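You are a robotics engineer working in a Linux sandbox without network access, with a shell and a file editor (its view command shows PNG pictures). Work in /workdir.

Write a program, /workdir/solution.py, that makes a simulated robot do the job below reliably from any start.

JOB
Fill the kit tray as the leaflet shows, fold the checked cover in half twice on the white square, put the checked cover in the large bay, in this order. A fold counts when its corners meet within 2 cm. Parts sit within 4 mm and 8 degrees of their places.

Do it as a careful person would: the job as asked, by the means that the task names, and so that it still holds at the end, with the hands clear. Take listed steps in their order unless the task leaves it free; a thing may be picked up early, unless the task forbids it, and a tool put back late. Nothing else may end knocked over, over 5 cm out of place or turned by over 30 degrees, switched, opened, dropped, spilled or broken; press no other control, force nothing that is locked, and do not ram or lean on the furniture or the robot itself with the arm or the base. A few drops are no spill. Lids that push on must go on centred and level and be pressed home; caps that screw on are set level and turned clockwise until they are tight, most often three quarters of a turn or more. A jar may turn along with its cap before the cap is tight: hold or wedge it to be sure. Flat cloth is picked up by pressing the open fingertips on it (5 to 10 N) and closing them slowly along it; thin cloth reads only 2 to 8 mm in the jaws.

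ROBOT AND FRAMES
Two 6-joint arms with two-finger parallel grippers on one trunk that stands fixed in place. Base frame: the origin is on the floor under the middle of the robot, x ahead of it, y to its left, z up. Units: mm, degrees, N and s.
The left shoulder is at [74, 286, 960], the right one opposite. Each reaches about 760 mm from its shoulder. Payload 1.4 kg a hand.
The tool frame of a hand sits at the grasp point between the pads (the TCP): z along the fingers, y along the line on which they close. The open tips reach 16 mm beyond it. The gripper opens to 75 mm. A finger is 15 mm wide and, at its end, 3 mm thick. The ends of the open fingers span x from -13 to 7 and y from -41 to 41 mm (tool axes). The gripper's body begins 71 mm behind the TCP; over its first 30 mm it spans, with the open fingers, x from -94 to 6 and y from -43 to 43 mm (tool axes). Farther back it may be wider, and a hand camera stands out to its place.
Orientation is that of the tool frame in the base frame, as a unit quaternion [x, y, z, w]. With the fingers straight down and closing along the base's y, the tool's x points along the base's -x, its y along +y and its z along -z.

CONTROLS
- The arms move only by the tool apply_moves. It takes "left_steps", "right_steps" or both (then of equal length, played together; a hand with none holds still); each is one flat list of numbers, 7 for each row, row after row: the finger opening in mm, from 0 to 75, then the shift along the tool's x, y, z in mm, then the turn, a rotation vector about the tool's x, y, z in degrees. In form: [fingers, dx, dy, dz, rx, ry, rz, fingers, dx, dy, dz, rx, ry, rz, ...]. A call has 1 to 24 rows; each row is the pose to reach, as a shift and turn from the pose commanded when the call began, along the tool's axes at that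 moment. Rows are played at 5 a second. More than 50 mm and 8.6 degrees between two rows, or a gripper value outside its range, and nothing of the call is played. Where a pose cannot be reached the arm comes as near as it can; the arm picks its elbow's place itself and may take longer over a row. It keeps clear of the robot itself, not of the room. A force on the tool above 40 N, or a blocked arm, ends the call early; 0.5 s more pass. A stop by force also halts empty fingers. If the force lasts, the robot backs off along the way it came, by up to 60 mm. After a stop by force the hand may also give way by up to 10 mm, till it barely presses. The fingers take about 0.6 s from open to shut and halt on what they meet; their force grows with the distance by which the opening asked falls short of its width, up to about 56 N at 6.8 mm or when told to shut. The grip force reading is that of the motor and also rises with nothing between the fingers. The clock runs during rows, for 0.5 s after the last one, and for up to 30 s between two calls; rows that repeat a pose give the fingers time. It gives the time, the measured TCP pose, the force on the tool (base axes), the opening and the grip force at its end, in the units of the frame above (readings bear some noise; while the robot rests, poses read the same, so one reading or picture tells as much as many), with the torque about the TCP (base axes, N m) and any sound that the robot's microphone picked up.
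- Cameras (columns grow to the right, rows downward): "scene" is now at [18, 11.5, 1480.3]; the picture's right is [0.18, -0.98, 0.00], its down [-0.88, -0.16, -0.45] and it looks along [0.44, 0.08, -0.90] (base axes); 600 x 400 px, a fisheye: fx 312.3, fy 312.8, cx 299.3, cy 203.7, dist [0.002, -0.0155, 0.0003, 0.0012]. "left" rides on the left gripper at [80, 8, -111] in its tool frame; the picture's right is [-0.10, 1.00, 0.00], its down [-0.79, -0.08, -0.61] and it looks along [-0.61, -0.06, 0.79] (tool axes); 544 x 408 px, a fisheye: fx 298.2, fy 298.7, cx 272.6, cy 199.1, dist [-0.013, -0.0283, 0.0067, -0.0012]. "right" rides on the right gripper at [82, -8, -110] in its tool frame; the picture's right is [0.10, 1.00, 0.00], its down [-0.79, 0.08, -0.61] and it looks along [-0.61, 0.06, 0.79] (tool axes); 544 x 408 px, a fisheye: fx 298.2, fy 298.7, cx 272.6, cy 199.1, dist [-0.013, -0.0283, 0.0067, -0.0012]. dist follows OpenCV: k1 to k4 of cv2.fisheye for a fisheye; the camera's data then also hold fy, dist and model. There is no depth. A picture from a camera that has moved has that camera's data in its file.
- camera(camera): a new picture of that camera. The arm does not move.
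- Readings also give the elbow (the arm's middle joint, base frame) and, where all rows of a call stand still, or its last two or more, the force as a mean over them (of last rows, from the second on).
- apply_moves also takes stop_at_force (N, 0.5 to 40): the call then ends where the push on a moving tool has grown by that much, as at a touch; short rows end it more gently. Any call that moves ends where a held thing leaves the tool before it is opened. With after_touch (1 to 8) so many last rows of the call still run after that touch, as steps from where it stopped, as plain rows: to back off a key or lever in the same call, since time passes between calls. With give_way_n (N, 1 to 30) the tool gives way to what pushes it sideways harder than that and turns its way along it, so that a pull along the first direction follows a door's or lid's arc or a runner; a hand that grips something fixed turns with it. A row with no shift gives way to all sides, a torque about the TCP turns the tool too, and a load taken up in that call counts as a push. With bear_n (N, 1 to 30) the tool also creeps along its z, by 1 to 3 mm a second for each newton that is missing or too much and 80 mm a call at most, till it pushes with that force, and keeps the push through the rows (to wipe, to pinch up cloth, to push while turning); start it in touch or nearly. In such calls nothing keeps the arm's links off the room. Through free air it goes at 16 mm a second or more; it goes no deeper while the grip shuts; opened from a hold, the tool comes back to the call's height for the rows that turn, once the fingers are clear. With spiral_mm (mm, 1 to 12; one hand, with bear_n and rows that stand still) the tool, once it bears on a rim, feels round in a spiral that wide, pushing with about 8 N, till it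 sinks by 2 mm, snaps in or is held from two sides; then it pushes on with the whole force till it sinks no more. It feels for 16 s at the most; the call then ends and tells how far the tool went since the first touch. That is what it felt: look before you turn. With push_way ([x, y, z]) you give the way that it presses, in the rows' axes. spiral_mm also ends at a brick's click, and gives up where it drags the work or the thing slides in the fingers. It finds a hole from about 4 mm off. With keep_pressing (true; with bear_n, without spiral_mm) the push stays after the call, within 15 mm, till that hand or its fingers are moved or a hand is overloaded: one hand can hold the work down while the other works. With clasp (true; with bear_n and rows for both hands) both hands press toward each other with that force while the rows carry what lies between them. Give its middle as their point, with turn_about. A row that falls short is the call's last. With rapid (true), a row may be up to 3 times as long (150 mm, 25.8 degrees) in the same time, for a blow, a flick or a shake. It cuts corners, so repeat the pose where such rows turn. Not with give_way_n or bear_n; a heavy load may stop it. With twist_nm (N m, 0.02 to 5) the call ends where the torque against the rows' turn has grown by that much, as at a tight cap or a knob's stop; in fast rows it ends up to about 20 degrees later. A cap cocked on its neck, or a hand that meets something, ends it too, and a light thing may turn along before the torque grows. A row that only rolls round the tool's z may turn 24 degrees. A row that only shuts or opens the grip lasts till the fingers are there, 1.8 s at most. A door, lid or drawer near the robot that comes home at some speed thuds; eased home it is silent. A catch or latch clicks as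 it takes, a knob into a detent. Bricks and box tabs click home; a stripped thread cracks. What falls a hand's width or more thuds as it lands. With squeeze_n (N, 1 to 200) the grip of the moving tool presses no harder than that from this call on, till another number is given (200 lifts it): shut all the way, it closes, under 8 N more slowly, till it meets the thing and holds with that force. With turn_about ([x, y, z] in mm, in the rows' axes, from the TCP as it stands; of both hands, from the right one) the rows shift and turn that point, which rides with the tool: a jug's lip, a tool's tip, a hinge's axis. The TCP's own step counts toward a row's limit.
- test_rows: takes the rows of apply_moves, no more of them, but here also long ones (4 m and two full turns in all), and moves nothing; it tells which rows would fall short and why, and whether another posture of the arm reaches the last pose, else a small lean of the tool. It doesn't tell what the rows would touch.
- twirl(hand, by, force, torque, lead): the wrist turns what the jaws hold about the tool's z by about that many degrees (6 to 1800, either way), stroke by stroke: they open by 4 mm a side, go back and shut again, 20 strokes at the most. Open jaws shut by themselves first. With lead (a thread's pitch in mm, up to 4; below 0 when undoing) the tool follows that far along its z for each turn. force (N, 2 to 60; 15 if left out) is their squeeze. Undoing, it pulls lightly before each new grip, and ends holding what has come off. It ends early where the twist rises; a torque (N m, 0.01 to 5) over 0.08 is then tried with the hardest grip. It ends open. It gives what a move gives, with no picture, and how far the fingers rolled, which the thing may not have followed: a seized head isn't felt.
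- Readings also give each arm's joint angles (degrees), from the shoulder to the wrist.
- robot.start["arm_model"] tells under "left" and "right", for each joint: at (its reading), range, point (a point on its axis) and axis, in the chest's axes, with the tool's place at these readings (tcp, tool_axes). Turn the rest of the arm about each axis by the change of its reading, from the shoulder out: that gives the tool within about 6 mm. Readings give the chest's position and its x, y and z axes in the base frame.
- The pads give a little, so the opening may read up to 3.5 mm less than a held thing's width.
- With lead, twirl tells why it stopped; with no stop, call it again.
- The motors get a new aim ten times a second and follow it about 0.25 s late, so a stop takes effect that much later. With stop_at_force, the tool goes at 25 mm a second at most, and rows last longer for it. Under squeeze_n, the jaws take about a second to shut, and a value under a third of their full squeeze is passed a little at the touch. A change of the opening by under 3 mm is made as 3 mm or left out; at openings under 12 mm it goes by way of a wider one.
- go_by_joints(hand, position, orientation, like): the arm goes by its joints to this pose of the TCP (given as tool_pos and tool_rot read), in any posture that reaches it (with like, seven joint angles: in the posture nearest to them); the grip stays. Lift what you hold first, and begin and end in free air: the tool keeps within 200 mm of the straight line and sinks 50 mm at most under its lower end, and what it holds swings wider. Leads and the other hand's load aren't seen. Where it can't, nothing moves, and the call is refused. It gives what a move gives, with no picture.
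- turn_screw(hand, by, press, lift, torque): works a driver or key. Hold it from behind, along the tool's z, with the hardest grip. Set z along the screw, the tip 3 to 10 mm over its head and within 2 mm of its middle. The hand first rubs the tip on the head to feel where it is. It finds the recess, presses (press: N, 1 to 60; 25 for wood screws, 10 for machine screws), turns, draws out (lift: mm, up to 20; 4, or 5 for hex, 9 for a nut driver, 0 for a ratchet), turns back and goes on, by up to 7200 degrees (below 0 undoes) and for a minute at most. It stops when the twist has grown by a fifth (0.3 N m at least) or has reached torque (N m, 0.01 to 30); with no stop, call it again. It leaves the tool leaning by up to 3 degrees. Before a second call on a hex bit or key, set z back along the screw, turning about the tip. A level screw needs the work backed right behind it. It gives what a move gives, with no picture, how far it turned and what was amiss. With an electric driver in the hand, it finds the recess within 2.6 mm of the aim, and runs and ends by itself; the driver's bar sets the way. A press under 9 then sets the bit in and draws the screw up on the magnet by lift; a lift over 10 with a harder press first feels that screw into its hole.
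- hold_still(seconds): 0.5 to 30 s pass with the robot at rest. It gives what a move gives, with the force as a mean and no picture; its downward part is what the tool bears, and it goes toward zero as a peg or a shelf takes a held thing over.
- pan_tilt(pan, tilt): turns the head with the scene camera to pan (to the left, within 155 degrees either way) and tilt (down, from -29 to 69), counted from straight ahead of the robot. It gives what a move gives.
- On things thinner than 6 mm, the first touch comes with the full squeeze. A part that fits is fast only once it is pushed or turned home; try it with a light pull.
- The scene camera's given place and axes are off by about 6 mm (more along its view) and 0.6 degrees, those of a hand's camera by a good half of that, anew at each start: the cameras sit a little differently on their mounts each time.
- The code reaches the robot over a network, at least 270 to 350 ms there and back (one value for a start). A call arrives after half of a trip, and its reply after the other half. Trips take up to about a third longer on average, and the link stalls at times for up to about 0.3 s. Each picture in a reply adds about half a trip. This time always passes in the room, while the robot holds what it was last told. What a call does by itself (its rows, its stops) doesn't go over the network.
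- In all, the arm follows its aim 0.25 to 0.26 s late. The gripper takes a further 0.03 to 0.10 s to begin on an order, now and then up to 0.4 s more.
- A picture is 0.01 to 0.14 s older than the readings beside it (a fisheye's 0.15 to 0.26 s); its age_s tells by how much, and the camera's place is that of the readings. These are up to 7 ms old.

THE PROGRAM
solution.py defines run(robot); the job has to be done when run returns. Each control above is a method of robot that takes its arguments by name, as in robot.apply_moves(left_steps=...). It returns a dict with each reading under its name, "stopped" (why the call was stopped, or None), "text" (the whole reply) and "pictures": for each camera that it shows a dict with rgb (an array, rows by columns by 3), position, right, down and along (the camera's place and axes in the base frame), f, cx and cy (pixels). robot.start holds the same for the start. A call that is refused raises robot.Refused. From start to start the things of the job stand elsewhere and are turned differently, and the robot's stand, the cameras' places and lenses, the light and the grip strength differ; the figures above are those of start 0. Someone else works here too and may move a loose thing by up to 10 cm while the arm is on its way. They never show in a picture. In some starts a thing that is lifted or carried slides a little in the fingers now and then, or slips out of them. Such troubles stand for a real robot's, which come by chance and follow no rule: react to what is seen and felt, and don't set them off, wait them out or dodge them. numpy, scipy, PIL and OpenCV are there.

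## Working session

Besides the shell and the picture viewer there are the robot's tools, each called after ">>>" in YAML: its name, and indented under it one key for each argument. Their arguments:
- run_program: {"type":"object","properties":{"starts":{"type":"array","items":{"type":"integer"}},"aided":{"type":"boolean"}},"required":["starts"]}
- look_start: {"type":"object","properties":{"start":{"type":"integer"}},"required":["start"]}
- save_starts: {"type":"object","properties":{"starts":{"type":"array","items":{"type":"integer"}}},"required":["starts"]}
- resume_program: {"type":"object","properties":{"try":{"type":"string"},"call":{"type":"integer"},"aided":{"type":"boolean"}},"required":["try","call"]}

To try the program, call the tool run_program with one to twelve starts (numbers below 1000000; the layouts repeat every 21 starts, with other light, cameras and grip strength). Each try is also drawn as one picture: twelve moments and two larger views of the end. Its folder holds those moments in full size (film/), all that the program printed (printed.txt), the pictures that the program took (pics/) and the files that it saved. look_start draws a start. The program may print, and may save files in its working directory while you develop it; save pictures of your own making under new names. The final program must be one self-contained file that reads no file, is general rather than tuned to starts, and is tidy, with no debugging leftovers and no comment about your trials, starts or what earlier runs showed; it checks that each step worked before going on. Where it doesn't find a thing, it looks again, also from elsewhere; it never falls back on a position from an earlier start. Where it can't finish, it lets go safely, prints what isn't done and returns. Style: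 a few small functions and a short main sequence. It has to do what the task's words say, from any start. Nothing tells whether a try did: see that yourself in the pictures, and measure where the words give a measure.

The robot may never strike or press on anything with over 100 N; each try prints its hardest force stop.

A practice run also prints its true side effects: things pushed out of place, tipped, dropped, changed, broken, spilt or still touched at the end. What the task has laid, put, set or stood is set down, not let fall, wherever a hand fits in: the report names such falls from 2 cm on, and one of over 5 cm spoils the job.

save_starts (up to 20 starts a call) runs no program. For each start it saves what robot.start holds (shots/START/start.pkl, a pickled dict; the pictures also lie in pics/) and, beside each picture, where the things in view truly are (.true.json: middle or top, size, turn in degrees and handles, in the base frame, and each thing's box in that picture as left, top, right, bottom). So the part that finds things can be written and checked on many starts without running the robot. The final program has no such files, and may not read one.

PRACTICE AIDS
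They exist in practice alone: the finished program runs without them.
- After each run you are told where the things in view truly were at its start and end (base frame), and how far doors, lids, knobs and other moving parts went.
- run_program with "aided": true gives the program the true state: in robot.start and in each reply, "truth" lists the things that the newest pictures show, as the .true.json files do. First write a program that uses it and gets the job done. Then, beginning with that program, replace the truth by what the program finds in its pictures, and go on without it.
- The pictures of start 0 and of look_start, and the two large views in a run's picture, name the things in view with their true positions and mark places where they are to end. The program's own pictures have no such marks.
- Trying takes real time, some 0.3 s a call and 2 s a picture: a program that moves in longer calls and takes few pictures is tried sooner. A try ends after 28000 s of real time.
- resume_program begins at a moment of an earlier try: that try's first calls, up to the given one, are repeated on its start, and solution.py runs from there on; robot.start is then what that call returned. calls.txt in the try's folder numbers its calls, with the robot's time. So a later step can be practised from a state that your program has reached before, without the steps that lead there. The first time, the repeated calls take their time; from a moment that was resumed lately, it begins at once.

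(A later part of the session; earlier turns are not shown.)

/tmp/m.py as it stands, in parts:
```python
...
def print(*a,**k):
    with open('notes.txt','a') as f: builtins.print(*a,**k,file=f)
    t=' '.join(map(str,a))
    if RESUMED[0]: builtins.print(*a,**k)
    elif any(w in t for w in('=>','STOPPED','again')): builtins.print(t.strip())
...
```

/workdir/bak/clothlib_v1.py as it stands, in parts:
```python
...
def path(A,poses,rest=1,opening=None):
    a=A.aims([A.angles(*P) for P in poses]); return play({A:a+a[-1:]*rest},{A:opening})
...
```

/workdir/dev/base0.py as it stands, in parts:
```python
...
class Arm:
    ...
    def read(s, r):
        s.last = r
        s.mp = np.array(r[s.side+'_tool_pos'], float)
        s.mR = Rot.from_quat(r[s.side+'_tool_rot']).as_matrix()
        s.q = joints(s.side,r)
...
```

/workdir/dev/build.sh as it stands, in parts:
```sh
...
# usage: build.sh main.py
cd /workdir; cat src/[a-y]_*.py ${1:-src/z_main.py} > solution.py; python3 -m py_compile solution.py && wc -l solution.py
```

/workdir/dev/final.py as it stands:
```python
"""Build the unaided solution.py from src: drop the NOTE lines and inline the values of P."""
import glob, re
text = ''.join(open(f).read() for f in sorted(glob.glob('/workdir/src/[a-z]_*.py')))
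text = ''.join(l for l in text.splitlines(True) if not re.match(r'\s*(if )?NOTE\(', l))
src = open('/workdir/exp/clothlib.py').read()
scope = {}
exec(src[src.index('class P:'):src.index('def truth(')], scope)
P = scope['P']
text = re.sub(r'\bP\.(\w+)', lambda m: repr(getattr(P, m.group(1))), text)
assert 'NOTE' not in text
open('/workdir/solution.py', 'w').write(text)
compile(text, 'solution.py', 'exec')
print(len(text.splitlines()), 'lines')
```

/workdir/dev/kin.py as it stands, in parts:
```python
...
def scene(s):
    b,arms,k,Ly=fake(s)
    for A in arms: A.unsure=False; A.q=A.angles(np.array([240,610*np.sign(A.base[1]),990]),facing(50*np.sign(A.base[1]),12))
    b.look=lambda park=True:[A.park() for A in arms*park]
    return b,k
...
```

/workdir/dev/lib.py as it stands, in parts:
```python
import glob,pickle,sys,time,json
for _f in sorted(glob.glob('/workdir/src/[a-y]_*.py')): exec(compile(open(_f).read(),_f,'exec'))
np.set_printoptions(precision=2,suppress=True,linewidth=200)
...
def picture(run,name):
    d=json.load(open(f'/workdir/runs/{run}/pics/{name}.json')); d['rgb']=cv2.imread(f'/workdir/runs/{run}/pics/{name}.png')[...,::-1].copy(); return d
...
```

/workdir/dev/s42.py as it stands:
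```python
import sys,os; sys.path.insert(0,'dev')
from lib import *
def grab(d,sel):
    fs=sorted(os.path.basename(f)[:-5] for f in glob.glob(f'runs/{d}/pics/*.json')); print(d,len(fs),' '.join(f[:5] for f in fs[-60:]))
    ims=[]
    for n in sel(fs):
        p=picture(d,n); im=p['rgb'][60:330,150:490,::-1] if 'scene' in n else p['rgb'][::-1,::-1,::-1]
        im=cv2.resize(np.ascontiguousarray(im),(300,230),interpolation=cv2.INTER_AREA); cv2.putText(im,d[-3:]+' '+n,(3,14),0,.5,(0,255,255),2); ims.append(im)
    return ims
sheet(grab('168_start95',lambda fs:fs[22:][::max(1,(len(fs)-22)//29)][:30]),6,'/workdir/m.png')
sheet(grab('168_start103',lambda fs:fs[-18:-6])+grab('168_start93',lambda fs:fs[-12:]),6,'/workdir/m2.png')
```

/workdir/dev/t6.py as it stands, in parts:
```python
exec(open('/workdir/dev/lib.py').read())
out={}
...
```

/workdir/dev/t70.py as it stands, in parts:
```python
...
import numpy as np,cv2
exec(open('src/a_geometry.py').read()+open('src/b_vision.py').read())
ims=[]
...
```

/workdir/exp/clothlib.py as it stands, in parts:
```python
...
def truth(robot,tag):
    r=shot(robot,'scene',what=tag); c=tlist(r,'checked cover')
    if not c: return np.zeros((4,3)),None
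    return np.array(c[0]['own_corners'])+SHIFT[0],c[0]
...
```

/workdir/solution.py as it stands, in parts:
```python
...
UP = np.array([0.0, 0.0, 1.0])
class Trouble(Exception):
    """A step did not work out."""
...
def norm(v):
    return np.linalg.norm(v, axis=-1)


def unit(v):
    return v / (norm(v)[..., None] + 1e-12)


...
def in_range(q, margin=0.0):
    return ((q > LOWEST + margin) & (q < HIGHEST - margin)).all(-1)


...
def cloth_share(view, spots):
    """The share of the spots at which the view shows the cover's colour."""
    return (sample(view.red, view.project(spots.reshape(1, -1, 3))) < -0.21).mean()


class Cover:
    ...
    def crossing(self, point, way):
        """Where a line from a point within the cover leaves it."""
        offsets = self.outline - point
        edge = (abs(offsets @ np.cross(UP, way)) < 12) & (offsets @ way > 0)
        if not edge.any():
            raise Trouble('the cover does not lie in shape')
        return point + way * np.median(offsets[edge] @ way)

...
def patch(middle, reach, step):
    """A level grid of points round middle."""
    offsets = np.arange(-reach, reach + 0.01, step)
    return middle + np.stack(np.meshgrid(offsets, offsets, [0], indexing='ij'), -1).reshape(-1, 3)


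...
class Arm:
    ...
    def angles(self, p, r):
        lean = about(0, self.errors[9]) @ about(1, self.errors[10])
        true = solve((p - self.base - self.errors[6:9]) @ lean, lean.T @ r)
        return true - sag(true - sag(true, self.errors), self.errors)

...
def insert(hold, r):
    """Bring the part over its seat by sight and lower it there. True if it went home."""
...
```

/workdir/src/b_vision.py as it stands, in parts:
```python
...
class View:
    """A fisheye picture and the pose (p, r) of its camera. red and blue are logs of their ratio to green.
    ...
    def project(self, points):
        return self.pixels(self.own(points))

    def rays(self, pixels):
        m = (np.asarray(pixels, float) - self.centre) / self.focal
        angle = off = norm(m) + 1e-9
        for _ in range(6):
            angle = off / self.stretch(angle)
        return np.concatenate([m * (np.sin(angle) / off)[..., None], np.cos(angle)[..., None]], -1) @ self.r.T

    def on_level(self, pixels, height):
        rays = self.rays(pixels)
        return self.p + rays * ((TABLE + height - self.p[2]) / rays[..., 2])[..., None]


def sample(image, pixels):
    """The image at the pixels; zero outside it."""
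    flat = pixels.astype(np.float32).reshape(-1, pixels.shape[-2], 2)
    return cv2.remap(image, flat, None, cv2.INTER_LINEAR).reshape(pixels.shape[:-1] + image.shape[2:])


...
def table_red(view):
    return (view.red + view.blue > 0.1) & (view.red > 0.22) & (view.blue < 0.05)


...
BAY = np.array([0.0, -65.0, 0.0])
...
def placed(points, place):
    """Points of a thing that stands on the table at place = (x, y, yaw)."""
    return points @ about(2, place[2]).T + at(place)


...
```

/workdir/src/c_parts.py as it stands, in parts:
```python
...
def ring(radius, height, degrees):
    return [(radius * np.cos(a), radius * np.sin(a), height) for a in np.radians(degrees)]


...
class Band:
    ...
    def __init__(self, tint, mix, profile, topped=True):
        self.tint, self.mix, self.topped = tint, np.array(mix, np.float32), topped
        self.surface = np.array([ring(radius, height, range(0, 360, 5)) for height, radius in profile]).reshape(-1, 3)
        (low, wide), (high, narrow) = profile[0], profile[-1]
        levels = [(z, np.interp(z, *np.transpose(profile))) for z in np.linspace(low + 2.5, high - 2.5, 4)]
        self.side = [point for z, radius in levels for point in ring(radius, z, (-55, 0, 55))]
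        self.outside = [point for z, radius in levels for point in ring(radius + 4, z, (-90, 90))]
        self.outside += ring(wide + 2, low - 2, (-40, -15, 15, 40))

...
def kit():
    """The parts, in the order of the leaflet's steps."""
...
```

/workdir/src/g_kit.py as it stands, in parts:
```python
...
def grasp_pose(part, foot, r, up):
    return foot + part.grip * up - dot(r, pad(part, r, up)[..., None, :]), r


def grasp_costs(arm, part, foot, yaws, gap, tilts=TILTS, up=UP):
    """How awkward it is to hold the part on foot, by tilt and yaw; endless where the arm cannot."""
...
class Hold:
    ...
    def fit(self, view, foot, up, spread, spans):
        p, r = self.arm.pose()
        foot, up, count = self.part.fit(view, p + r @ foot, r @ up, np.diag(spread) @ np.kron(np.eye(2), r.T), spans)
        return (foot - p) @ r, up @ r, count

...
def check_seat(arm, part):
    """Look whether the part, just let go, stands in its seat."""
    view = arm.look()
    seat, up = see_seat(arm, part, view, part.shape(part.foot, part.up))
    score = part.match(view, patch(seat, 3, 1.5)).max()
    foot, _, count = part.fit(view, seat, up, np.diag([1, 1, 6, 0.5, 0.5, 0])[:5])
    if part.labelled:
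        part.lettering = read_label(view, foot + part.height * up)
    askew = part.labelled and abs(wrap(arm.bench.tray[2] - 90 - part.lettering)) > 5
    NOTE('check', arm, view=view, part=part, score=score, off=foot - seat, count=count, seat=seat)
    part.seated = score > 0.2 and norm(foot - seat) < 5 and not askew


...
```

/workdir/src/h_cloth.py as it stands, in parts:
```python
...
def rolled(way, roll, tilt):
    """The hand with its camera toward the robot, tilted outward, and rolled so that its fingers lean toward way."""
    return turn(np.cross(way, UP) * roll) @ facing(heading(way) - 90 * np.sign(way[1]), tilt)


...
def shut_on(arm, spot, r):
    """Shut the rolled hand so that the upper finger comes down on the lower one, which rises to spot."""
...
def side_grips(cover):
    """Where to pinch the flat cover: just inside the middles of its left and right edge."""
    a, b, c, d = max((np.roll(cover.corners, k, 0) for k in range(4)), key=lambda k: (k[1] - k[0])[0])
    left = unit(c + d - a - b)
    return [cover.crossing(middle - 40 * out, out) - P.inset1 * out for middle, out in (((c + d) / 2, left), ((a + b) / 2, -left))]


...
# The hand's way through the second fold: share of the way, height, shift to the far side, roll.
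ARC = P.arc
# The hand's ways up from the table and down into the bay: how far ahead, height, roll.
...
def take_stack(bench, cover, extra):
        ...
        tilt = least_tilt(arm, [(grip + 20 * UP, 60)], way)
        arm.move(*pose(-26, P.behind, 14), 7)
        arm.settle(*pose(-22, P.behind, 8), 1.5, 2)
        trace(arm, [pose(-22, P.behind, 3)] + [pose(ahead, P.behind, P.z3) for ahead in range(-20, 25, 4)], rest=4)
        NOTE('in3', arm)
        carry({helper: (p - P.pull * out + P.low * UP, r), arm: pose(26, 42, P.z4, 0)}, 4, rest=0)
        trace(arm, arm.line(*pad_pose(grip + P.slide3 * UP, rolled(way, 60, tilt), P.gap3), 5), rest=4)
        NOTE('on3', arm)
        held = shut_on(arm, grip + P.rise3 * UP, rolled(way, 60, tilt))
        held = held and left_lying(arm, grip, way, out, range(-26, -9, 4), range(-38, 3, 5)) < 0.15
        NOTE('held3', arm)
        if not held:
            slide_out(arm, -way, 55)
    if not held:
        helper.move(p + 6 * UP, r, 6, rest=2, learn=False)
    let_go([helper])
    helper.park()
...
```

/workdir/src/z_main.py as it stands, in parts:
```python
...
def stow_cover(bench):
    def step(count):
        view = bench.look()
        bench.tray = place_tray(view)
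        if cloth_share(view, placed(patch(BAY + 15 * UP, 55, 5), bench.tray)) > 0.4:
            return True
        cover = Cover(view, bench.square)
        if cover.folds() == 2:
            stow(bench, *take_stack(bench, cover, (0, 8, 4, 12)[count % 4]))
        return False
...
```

View /workdir/m.png

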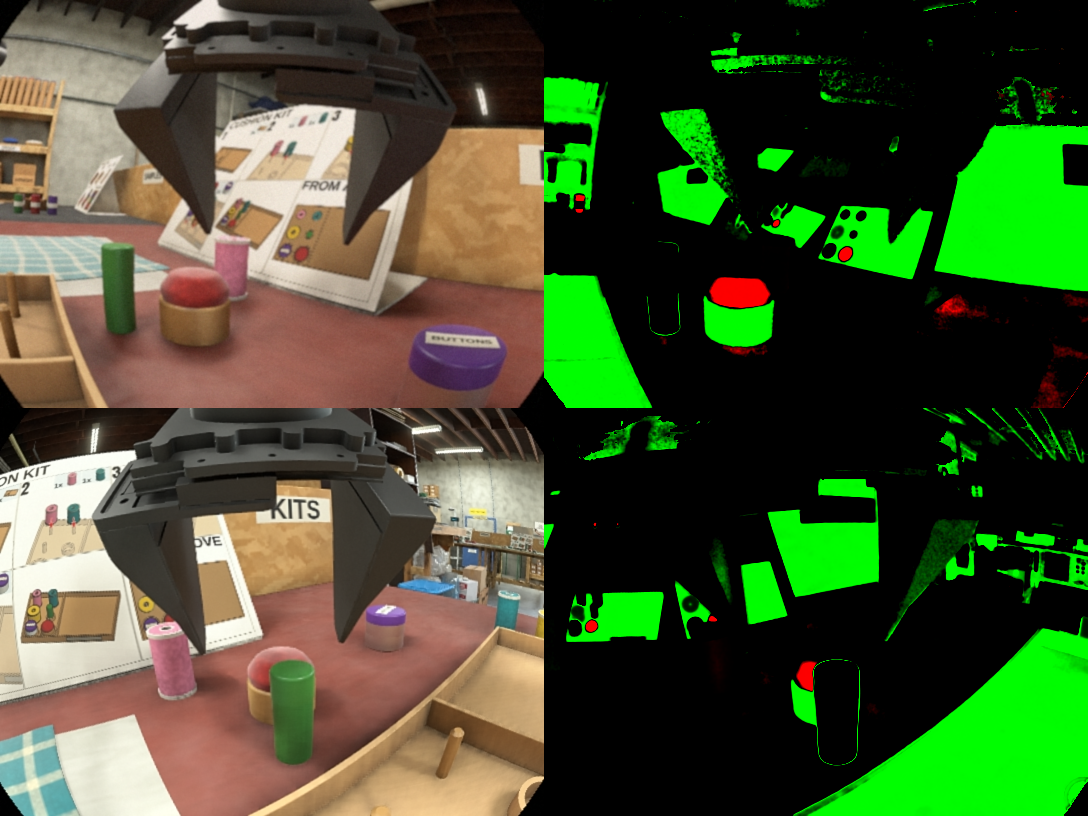

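View /workdir/m2.png

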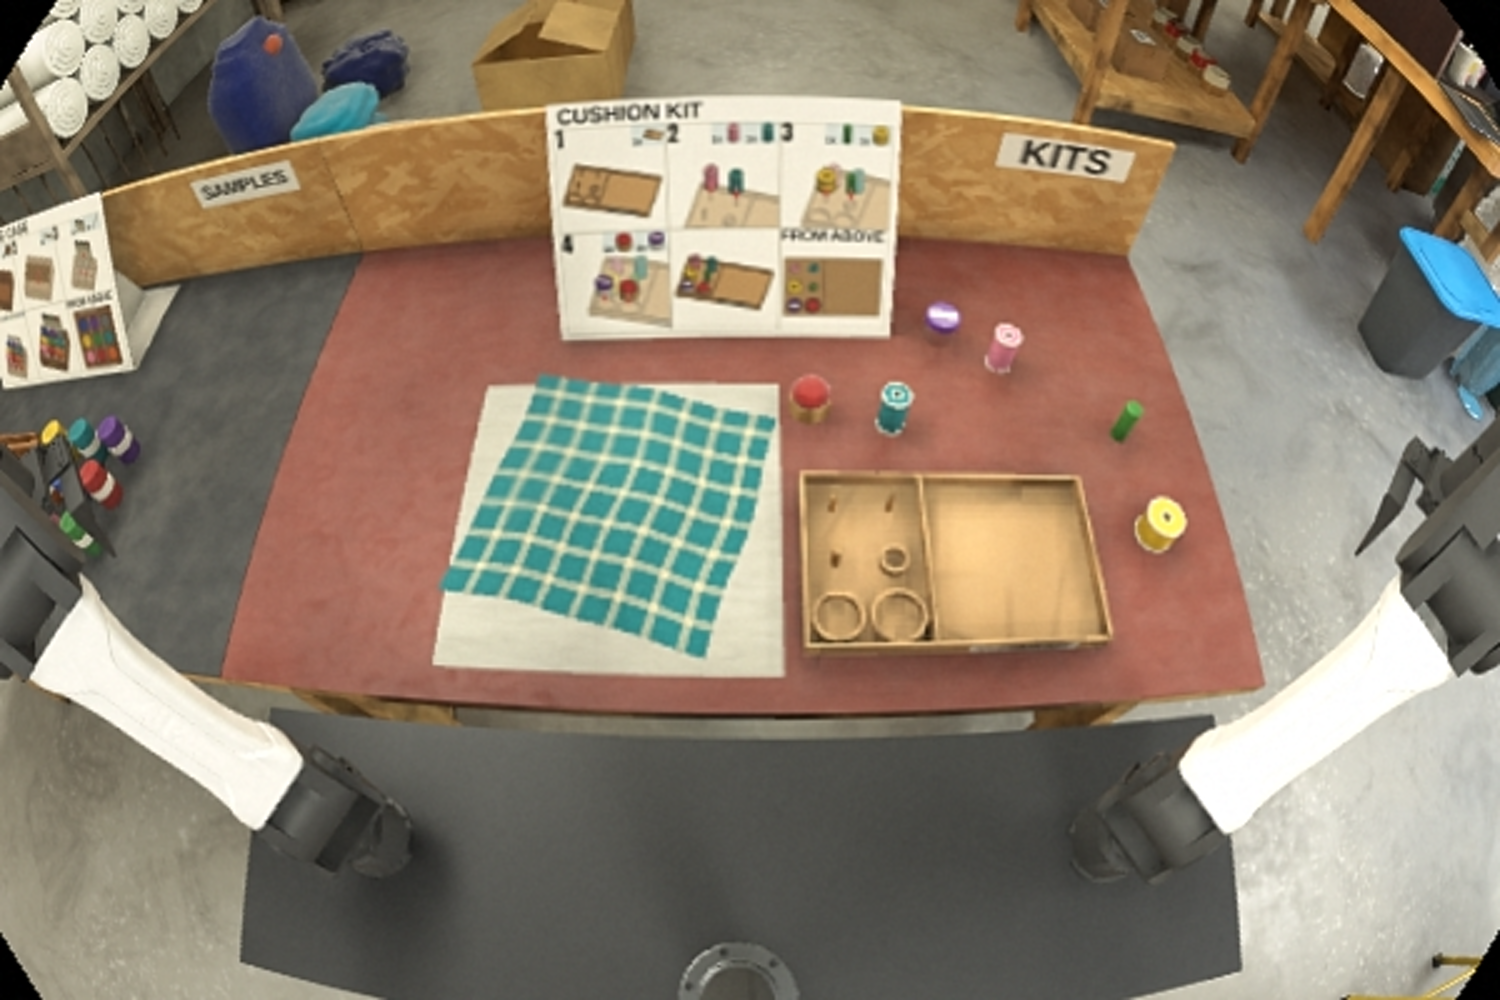

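```bash
cd /workdir && python3 - <<'E'
t=open('dev/lib.py').read()
t=t.replace("for _f in sorted","_s=open('/workdir/exp/clothlib.py').read(); exec(_s[_s.index('class P:'):_s.index('def truth(')])\nfor _f in sorted",1)
open('dev/lib.py','w').write(t)
E
python3 dev/s42.py
```

```text
168_start95 96 123_s 125_r 136_r 139_r 141_r 144_r 146_r 156_r 159_r 168_r 172_r 179_s 182_r 190_r 195_r 198_r 200_r 202_r 212_r 222_r 225_r 233_s 236_r 242_r 245_r 247_r 249_r 259_r 269_r 277_r 281_r 288_s 291_r 296_r 300_r 304_r 306_r 308_r 310_r 312_r 320_s 323_r 328_r 330_r 332_r 334_r 344_r 347_r 355_s 358_l 365_l 368_s 371_l 379_l 382_s 385_l 394_l 397_s 400_l 410_l
168_start103 69 026_r 032_r 034_r 037_r 041_s 045_l 048_l 050_l 053_l 055_l 058_l 060_l 063_l 069_l 073_s 074_s 078_l 083_l 085_l 087_l 090_l 097_l 106_l 111_l 113_l 117_l 120_l 124_s 126_r 135_r 138_r 140_r 143_r 154_r 163_r 167_r 170_r 174_r 177_s 179_r 188_r 191_r 193_r 195_r 201_s 204_r 207_s 209_r 213_l 217_s 220_r 223_s 225_r 229_l 233_s 236_r 239_s 241_r 245_l 249_s
168_start93 141 313_r 315_r 318_r 321_r 323_s 325_l 327_l 332_l 335_l 341_l 346_l 348_s 351_l 353_l 363_l 369_l 371_l 376_l 378_l 380_l 383_l 393_l 395_l 398_l 401_s 404_r 411_r 413_r 415_r 420_r 429_r 431_r 434_r 437_s 439_s 442_s 443_r 448_s 449_l 453_l 459_l 467_l 473_l 478_r 493_s 495_s 507_l 515_l 519_s 521_s 532_l 539_l 541_l 542_s 549_s 550_s 552_s 561_r 571_r 583_s
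```

View /workdir/m.png

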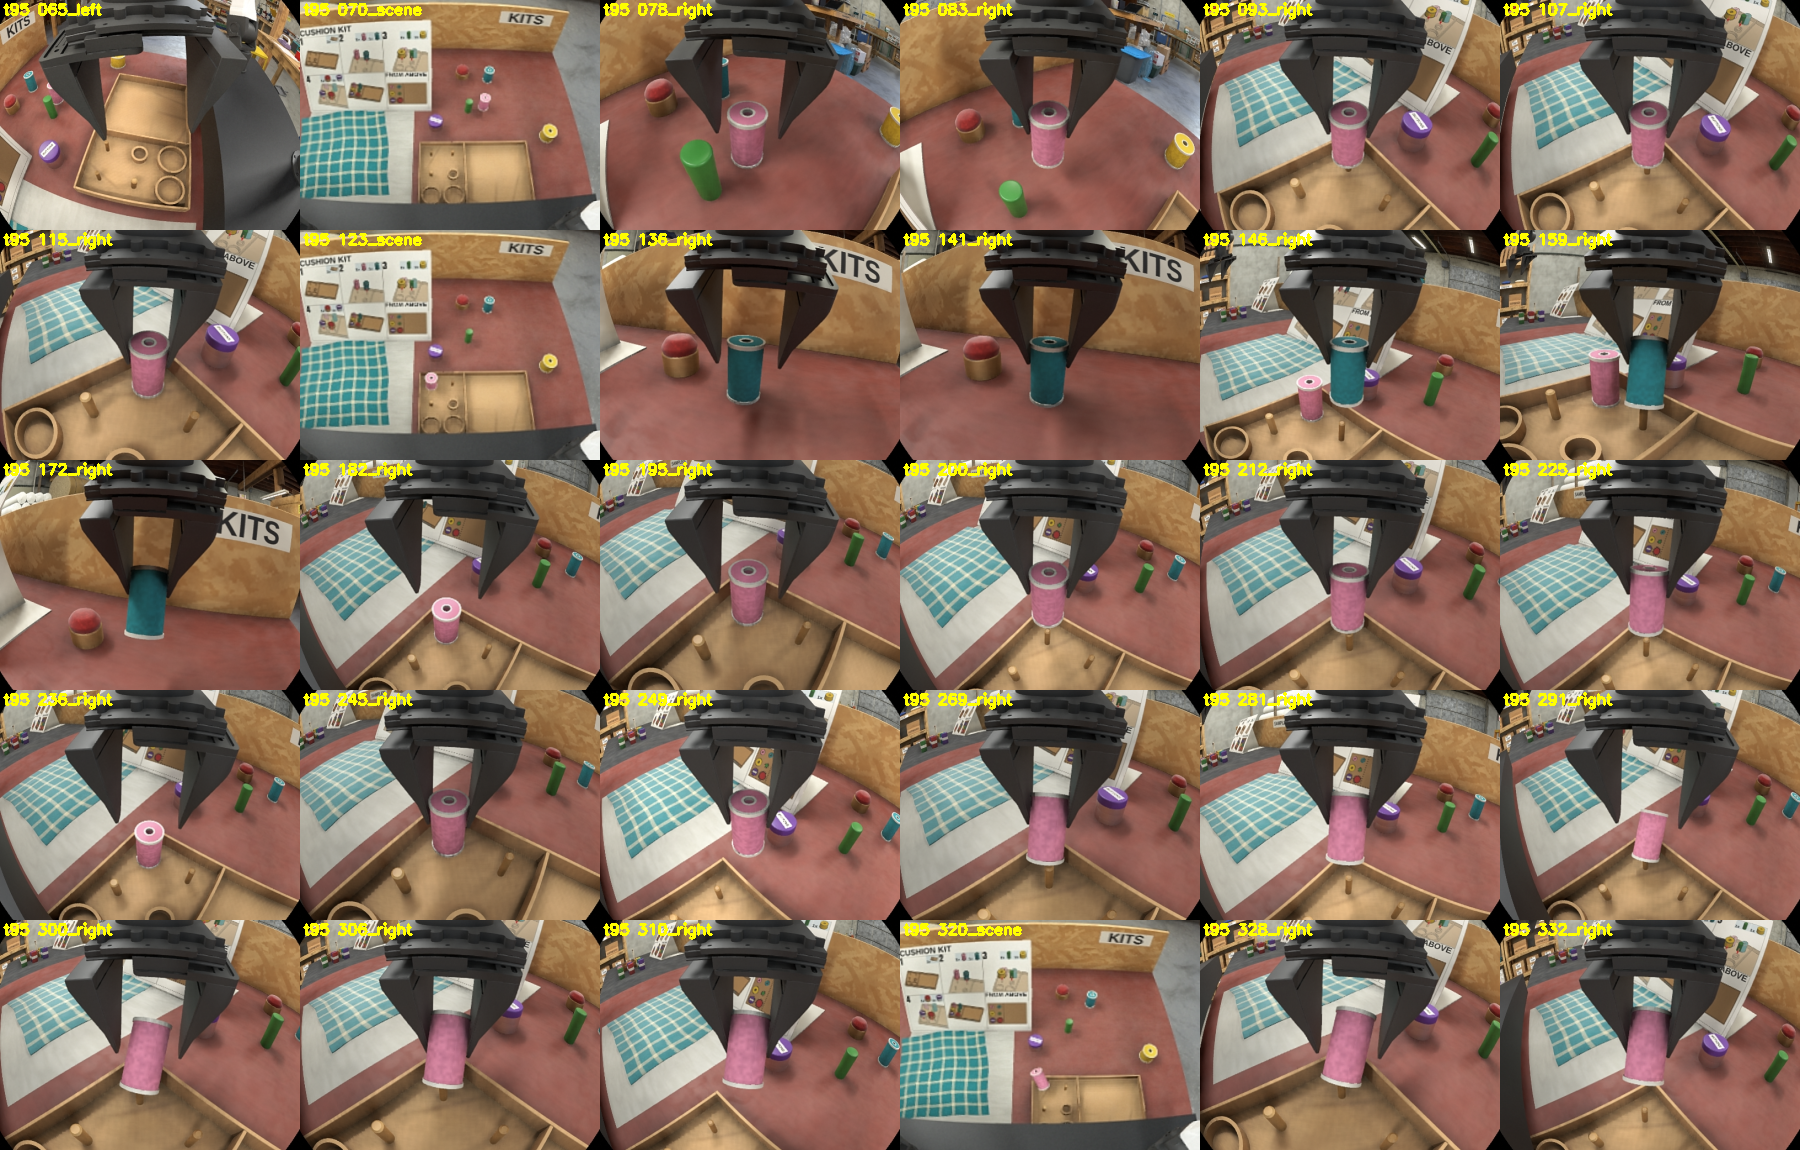

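View /workdir/m2.png

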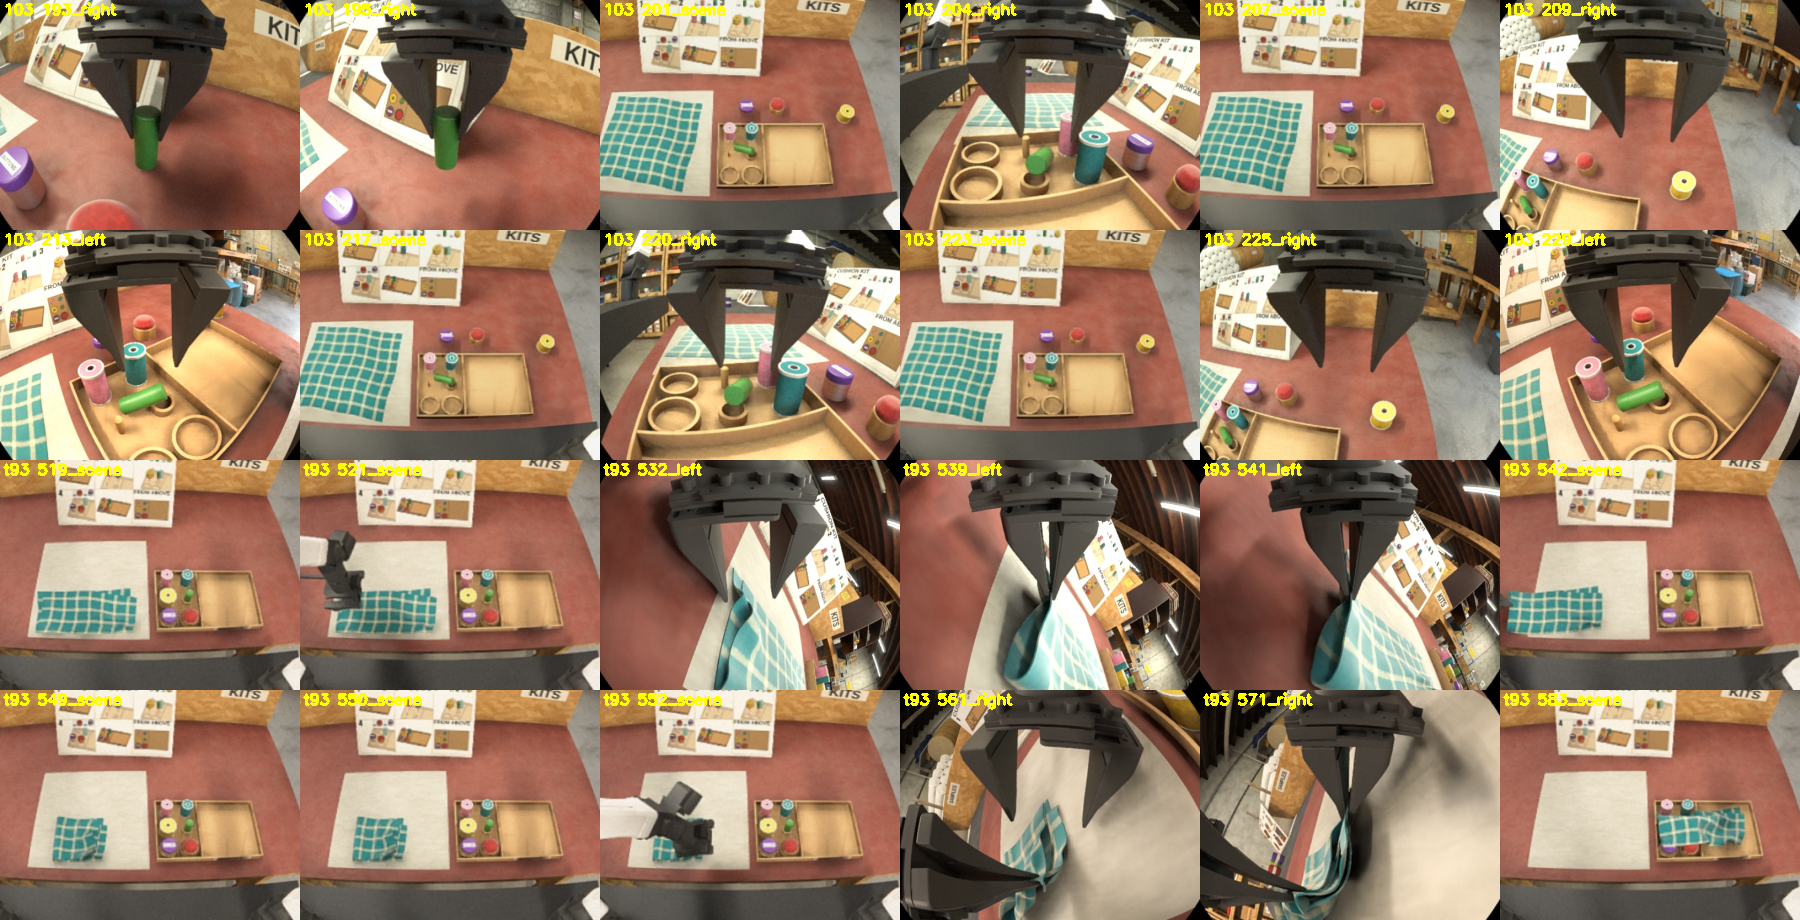

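```bash
cd /workdir && python3 - <<'E'
import re
def sub(f,a,b):
    t=open(f).read(); assert t.count(a)==1,(f,a,t.count(a)); open(f,'w').write(t.replace(a,b))
f='src/h_cloth.py'
sub(f,"held = shut_on(arm, grip + P.rise3 * UP, rolled(way, 60, tilt))","held = shut_on(arm, grip + P.rise3 * UP, rolled(way, 60, tilt)) and arm.width > 3")
sub('src/z_main.py',"""        if cloth_share(view, placed(patch(BAY + 15 * UP, 55, 5), bench.tray)) > 0.4:
            return True
""","""        if cloth_share(view, placed(patch(np.array([-32, 97, 45]), 30, 5), bench.tray)) > 0.3:
            raise Trouble('the cover lies over the parts')
        if cloth_share(view, placed(patch(BAY + 15 * UP, 55, 5), bench.tray)) > 0.4:
            return True
""")
t=open('src/b_vision.py').read(); a=t.index("\n    def on_level"); b=t.index("\n\ndef sample"); open('src/b_vision.py','w').write(t[:a]+t[b:])
E
python3 dev/final.py && cat > dev/lint.py <<'E'
import ast,builtins,re
t=open('/workdir/solution.py').read(); tree=ast.parse(t)
names={n.id for n in ast.walk(tree) if isinstance(n,ast.Name) and isinstance(n.ctx,ast.Load)}
defs={n.id for n in ast.walk(tree) if isinstance(n,ast.Name) and isinstance(n.ctx,ast.Store)}|{n.name for n in ast.walk(tree) if isinstance(n,(ast.FunctionDef,ast.ClassDef,ast.ExceptHandler))}|{a.arg for a in ast.walk(tree) if isinstance(a,ast.arg)}|{(a.asname or a.name) for n in ast.walk(tree) if isinstance(n,(ast.Import,ast.ImportFrom)) for a in n.names}
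print('undefined',names-defs-set(dir(builtins)))
attrs={n.attr for n in ast.walk(tree) if isinstance(n,ast.Attribute)}
print('unused',[n.name for n in ast.walk(tree) if isinstance(n,ast.FunctionDef) and n.name not in names|attrs and n.name not in('run','__init__')])
for fn in ast.walk(tree):
    if isinstance(fn,ast.FunctionDef):
        ld={n.id for n in ast.walk(fn) if isinstance(n,ast.Name) and isinstance(n.ctx,ast.Load)}
        st={n.id for n in ast.walk(fn) if isinstance(n,ast.Name) and isinstance(n.ctx,ast.Store)}|{a.arg for a in fn.args.args}
        if st-ld-{'_','self'}: print(fn.name,st-ld-{'_','self'})
for i,l in enumerate(t.splitlines()):
    if len(l)>124: print(i+1,l)
E
python3 dev/lint.py; sed -n 1,14p solution.py; grep -n "^ARC\|^RISE\|^DESCENT\|^SLANT\|print(\|open(" solution.py
python3 - <<'E'
import sys; sys.path.insert(0,'/workdir/dev')
from lib import *
import os
for s in (84,85,89,92,93,94,101,104):
    d=f'168_start{s}'; n=sorted(os.path.basename(f)[:-5] for f in glob.glob(f'runs/{d}/pics/*scene.json'))[-1]
    v=View(picture(d,n)); tray=np.array({84:(375,-225),85:(375,-175),89:(375,-225),92:(325,-125),93:(375,-225),94:(325,-125),101:(325,-225),104:(325,-175)}[s]+(0.,))
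    print(s,[round(cloth_share(v,placed(patch(np.array([-32,97,45]),30,5),tray+[0,dy,0])),2) for dy in(0,-12)],end='; ')
E
```

```text
1944 lines
undefined set()
unused ['rays']
check_seat {'count'}
__init__ {'narrow'}
575         """Fit the part's edges. ways holds shifts and turns as big as they may be. Gives foot, up and the count that fit."""
1127     bare = sample(table_red(bench.view).astype(np.float32), bench.view.project(feet[:, None] + ring(40, 0, range(0, 360, 30))))
1175         if all(grasp_costs(arm, part, foot, [yaw], 16, np.array([angle]), up) < 12 for angle in {lean, lean if up[2] else -32}):
1207         feet = self.foot + part.grip * (self.up - ups) + slips[:, :1] * np.cross([0, 1, 0], self.up) + slips[:, 1:2] * self.up
1269     return norm(part.foot - foot) < 25 and part.up @ up > 0.99 and in_range(arm.angles(*grasp_pose(part, part.foot, r, up)), 2)
1590     return [cover.crossing(middle - 40 * out, out) - 19 * out for middle, out in (((c + d) / 2, left), ((a + b) / 2, -left))]
1679 ARC = [(0, 0, 0, 50), (0.06, 2, 0, 37), (0.2, 21, 2, 6), (0.45, 25, 5, -50), (0.8, 27, 10, -50), (0.95, 7, 6, -50), (1, 0, 0, -50)]
"""Fill the kit tray, fold the checked cover twice and lay it in the large bay."""
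from functools import lru_cache
from itertools import product

import cv2
import numpy as np
from scipy import ndimage
from scipy.optimize import least_squares
from scipy.spatial.distance import cdist
from scipy.spatial.transform import Rotation

TABLE = 740.0
UP = np.array([0.0, 0.0, 1.0])

1679:ARC = [(0, 0, 0, 50), (0.06, 2, 0, 37), (0.2, 21, 2, 6), (0.45, 25, 5, -50), (0.8, 27, 10, -50), (0.95, 7, 6, -50), (1, 0, 0, -50)]
1681:RISE = [(0, 24, 52), (16, 55, 30), (50, 95, 12), (85, 140, 5), (95, 190, 0), (80, 245, 0)]
1682:DESCENT = [(185, 235, 0), (175, 185, 0), (145, 155, 0), (110, 120, 0), (70, 80, 5), (4, 20, 20), (0, 14, 30)]
1683:SLANT = np.array([-41, 53, 0.0])  # from the gripped corner toward the opposite one
1884:            print(f'Looking again: {trouble}.')
1941:        print(f'Stopped: {trouble}. Not done: ' + ', '.join(name for name, _ in steps) + '.')
84 [np.float64(0.07), np.float64(0.06)]; 85 [np.float64(0.02), np.float64(0.05)]; 89 [np.float64(0.08), np.float64(0.08)]; 92 [np.float64(0.01), np.float64(0.03)]; 93 [np.float64(0.51), np.float64(0.44)]; 94 [np.float64(0.01), np.float64(0.02)]; 101 [np.float64(0.05), np.float64(0.04)]; 104 [np.float64(0.02), np.float64(0.07)]; 
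```

```bash
cd /workdir && python3 - <<'E'
def sub(f,a,b):
    t=open(f).read(); assert t.count(a)==1,(f,a,t.count(a)); open(f,'w').write(t.replace(a,b))
t=open('src/b_vision.py').read(); a=t.index("\n    def rays"); b=t.index("\n\ndef sample"); open('src/b_vision.py','w').write(t[:a]+t[b:])
g='src/g_kit.py'
sub(g,"foot, _, count = part.fit(view, seat, up, np.diag([1, 1, 6, 0.5, 0.5, 0])[:5])","foot = part.fit(view, seat, up, np.diag([1, 1, 6, 0.5, 0.5, 0])[:5])[0]")
sub(g,"""    bare = sample(table_red(bench.view).astype(np.float32), bench.view.project(feet[:, None] + ring(40, 0, range(0, 360, 30))))""",
"""    rings = bench.view.project(feet[:, None] + ring(40, 0, range(0, 360, 30)))
    bare = sample(table_red(bench.view).astype(np.float32), rings)""")
sub(g,"""        if all(grasp_costs(arm, part, foot, [yaw], 16, np.array([angle]), up) < 12 for angle in {lean, lean if up[2] else -32}):""",
"""        angles = {lean, lean if up[2] else -32}
        if all(grasp_costs(arm, part, foot, [yaw], 16, np.array([angle]), up) < 12 for angle in angles):""")
sub(g,"""        feet = self.foot + part.grip * (self.up - ups) + slips[:, :1] * np.cross([0, 1, 0], self.up) + slips[:, 1:2] * self.up""",
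"""        feet = self.foot + part.grip * (self.up - ups) + slips[:, :2] @ [np.cross([0, 1, 0], self.up), self.up]""")
sub(g,"""    return norm(part.foot - foot) < 25 and part.up @ up > 0.99 and in_range(arm.angles(*grasp_pose(part, part.foot, r, up)), 2)""",
"""    unmoved = norm(part.foot - foot) < 25 and part.up @ up > 0.99
    return unmoved and in_range(arm.angles(*grasp_pose(part, part.foot, r, up)), 2)""")
sub('src/c_parts.py',"(low, wide), (high, narrow) = profile[0], profile[-1]","(low, wide), high = profile[0], profile[-1][0]")
sub('src/c_parts.py','''"""Fit the part's edges. ways holds shifts and turns as big as they may be. Gives foot, up and the count that fit."""''','''"""Fit the part's edges by shifts and turns as big as ways. Gives foot, up and the count that fit."""''')
h='src/h_cloth.py'
sub(h,"""    return [cover.crossing(middle - 40 * out, out) - P.inset1 * out for middle, out in (((c + d) / 2, left), ((a + b) / 2, -left))]""",
"""    edges = ((c + d) / 2, left), ((a + b) / 2, -left)
    return [cover.crossing(middle - 40 * out, out) - P.inset1 * out for middle, out in edges]""")
sub(h,"ARC = P.arc","""ARC = [(0, 0, 0, 50), (0.06, 2, 0, 37), (0.2, 21, 2, 6), (0.45, 25, 5, -50), (0.8, 27, 10, -50), (0.95, 7, 6, -50),
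       (1, 0, 0, -50)]""")
E
python3 dev/final.py && python3 dev/lint.py && grep -n "rays\|on_level\|ndimage\.\|least_squares" solution.py | head -5; python3 -c "
import solution as S, numpy as np
print(len(S.kit())); u=S.unit(np.array([.1,0,1.])); s=np.random.rand(4,3)
print(abs(s[:,:2]@[np.cross([0,1,0],u),u]-(s[:,:1]*np.cross([0,1,0],u)+s[:,1:2]*u)).max())"; diff bak/solution_168.py solution.py | grep -c '^[<>]'; cp solution.py bak/solution_169.py
```

```text
1942 lines
undefined set()
unused []
8:from scipy.optimize import least_squares
507:    return np.stack(np.broadcast_arrays(np.cross(across, ups), across, ups), -1)
1062:    fit = least_squares(lambda e: np.concatenate([misses(e).ravel() / 0.7, (e - USUAL_ERRORS) / ERROR_SPREAD]),
6
5.551115123125783e-17
38
```

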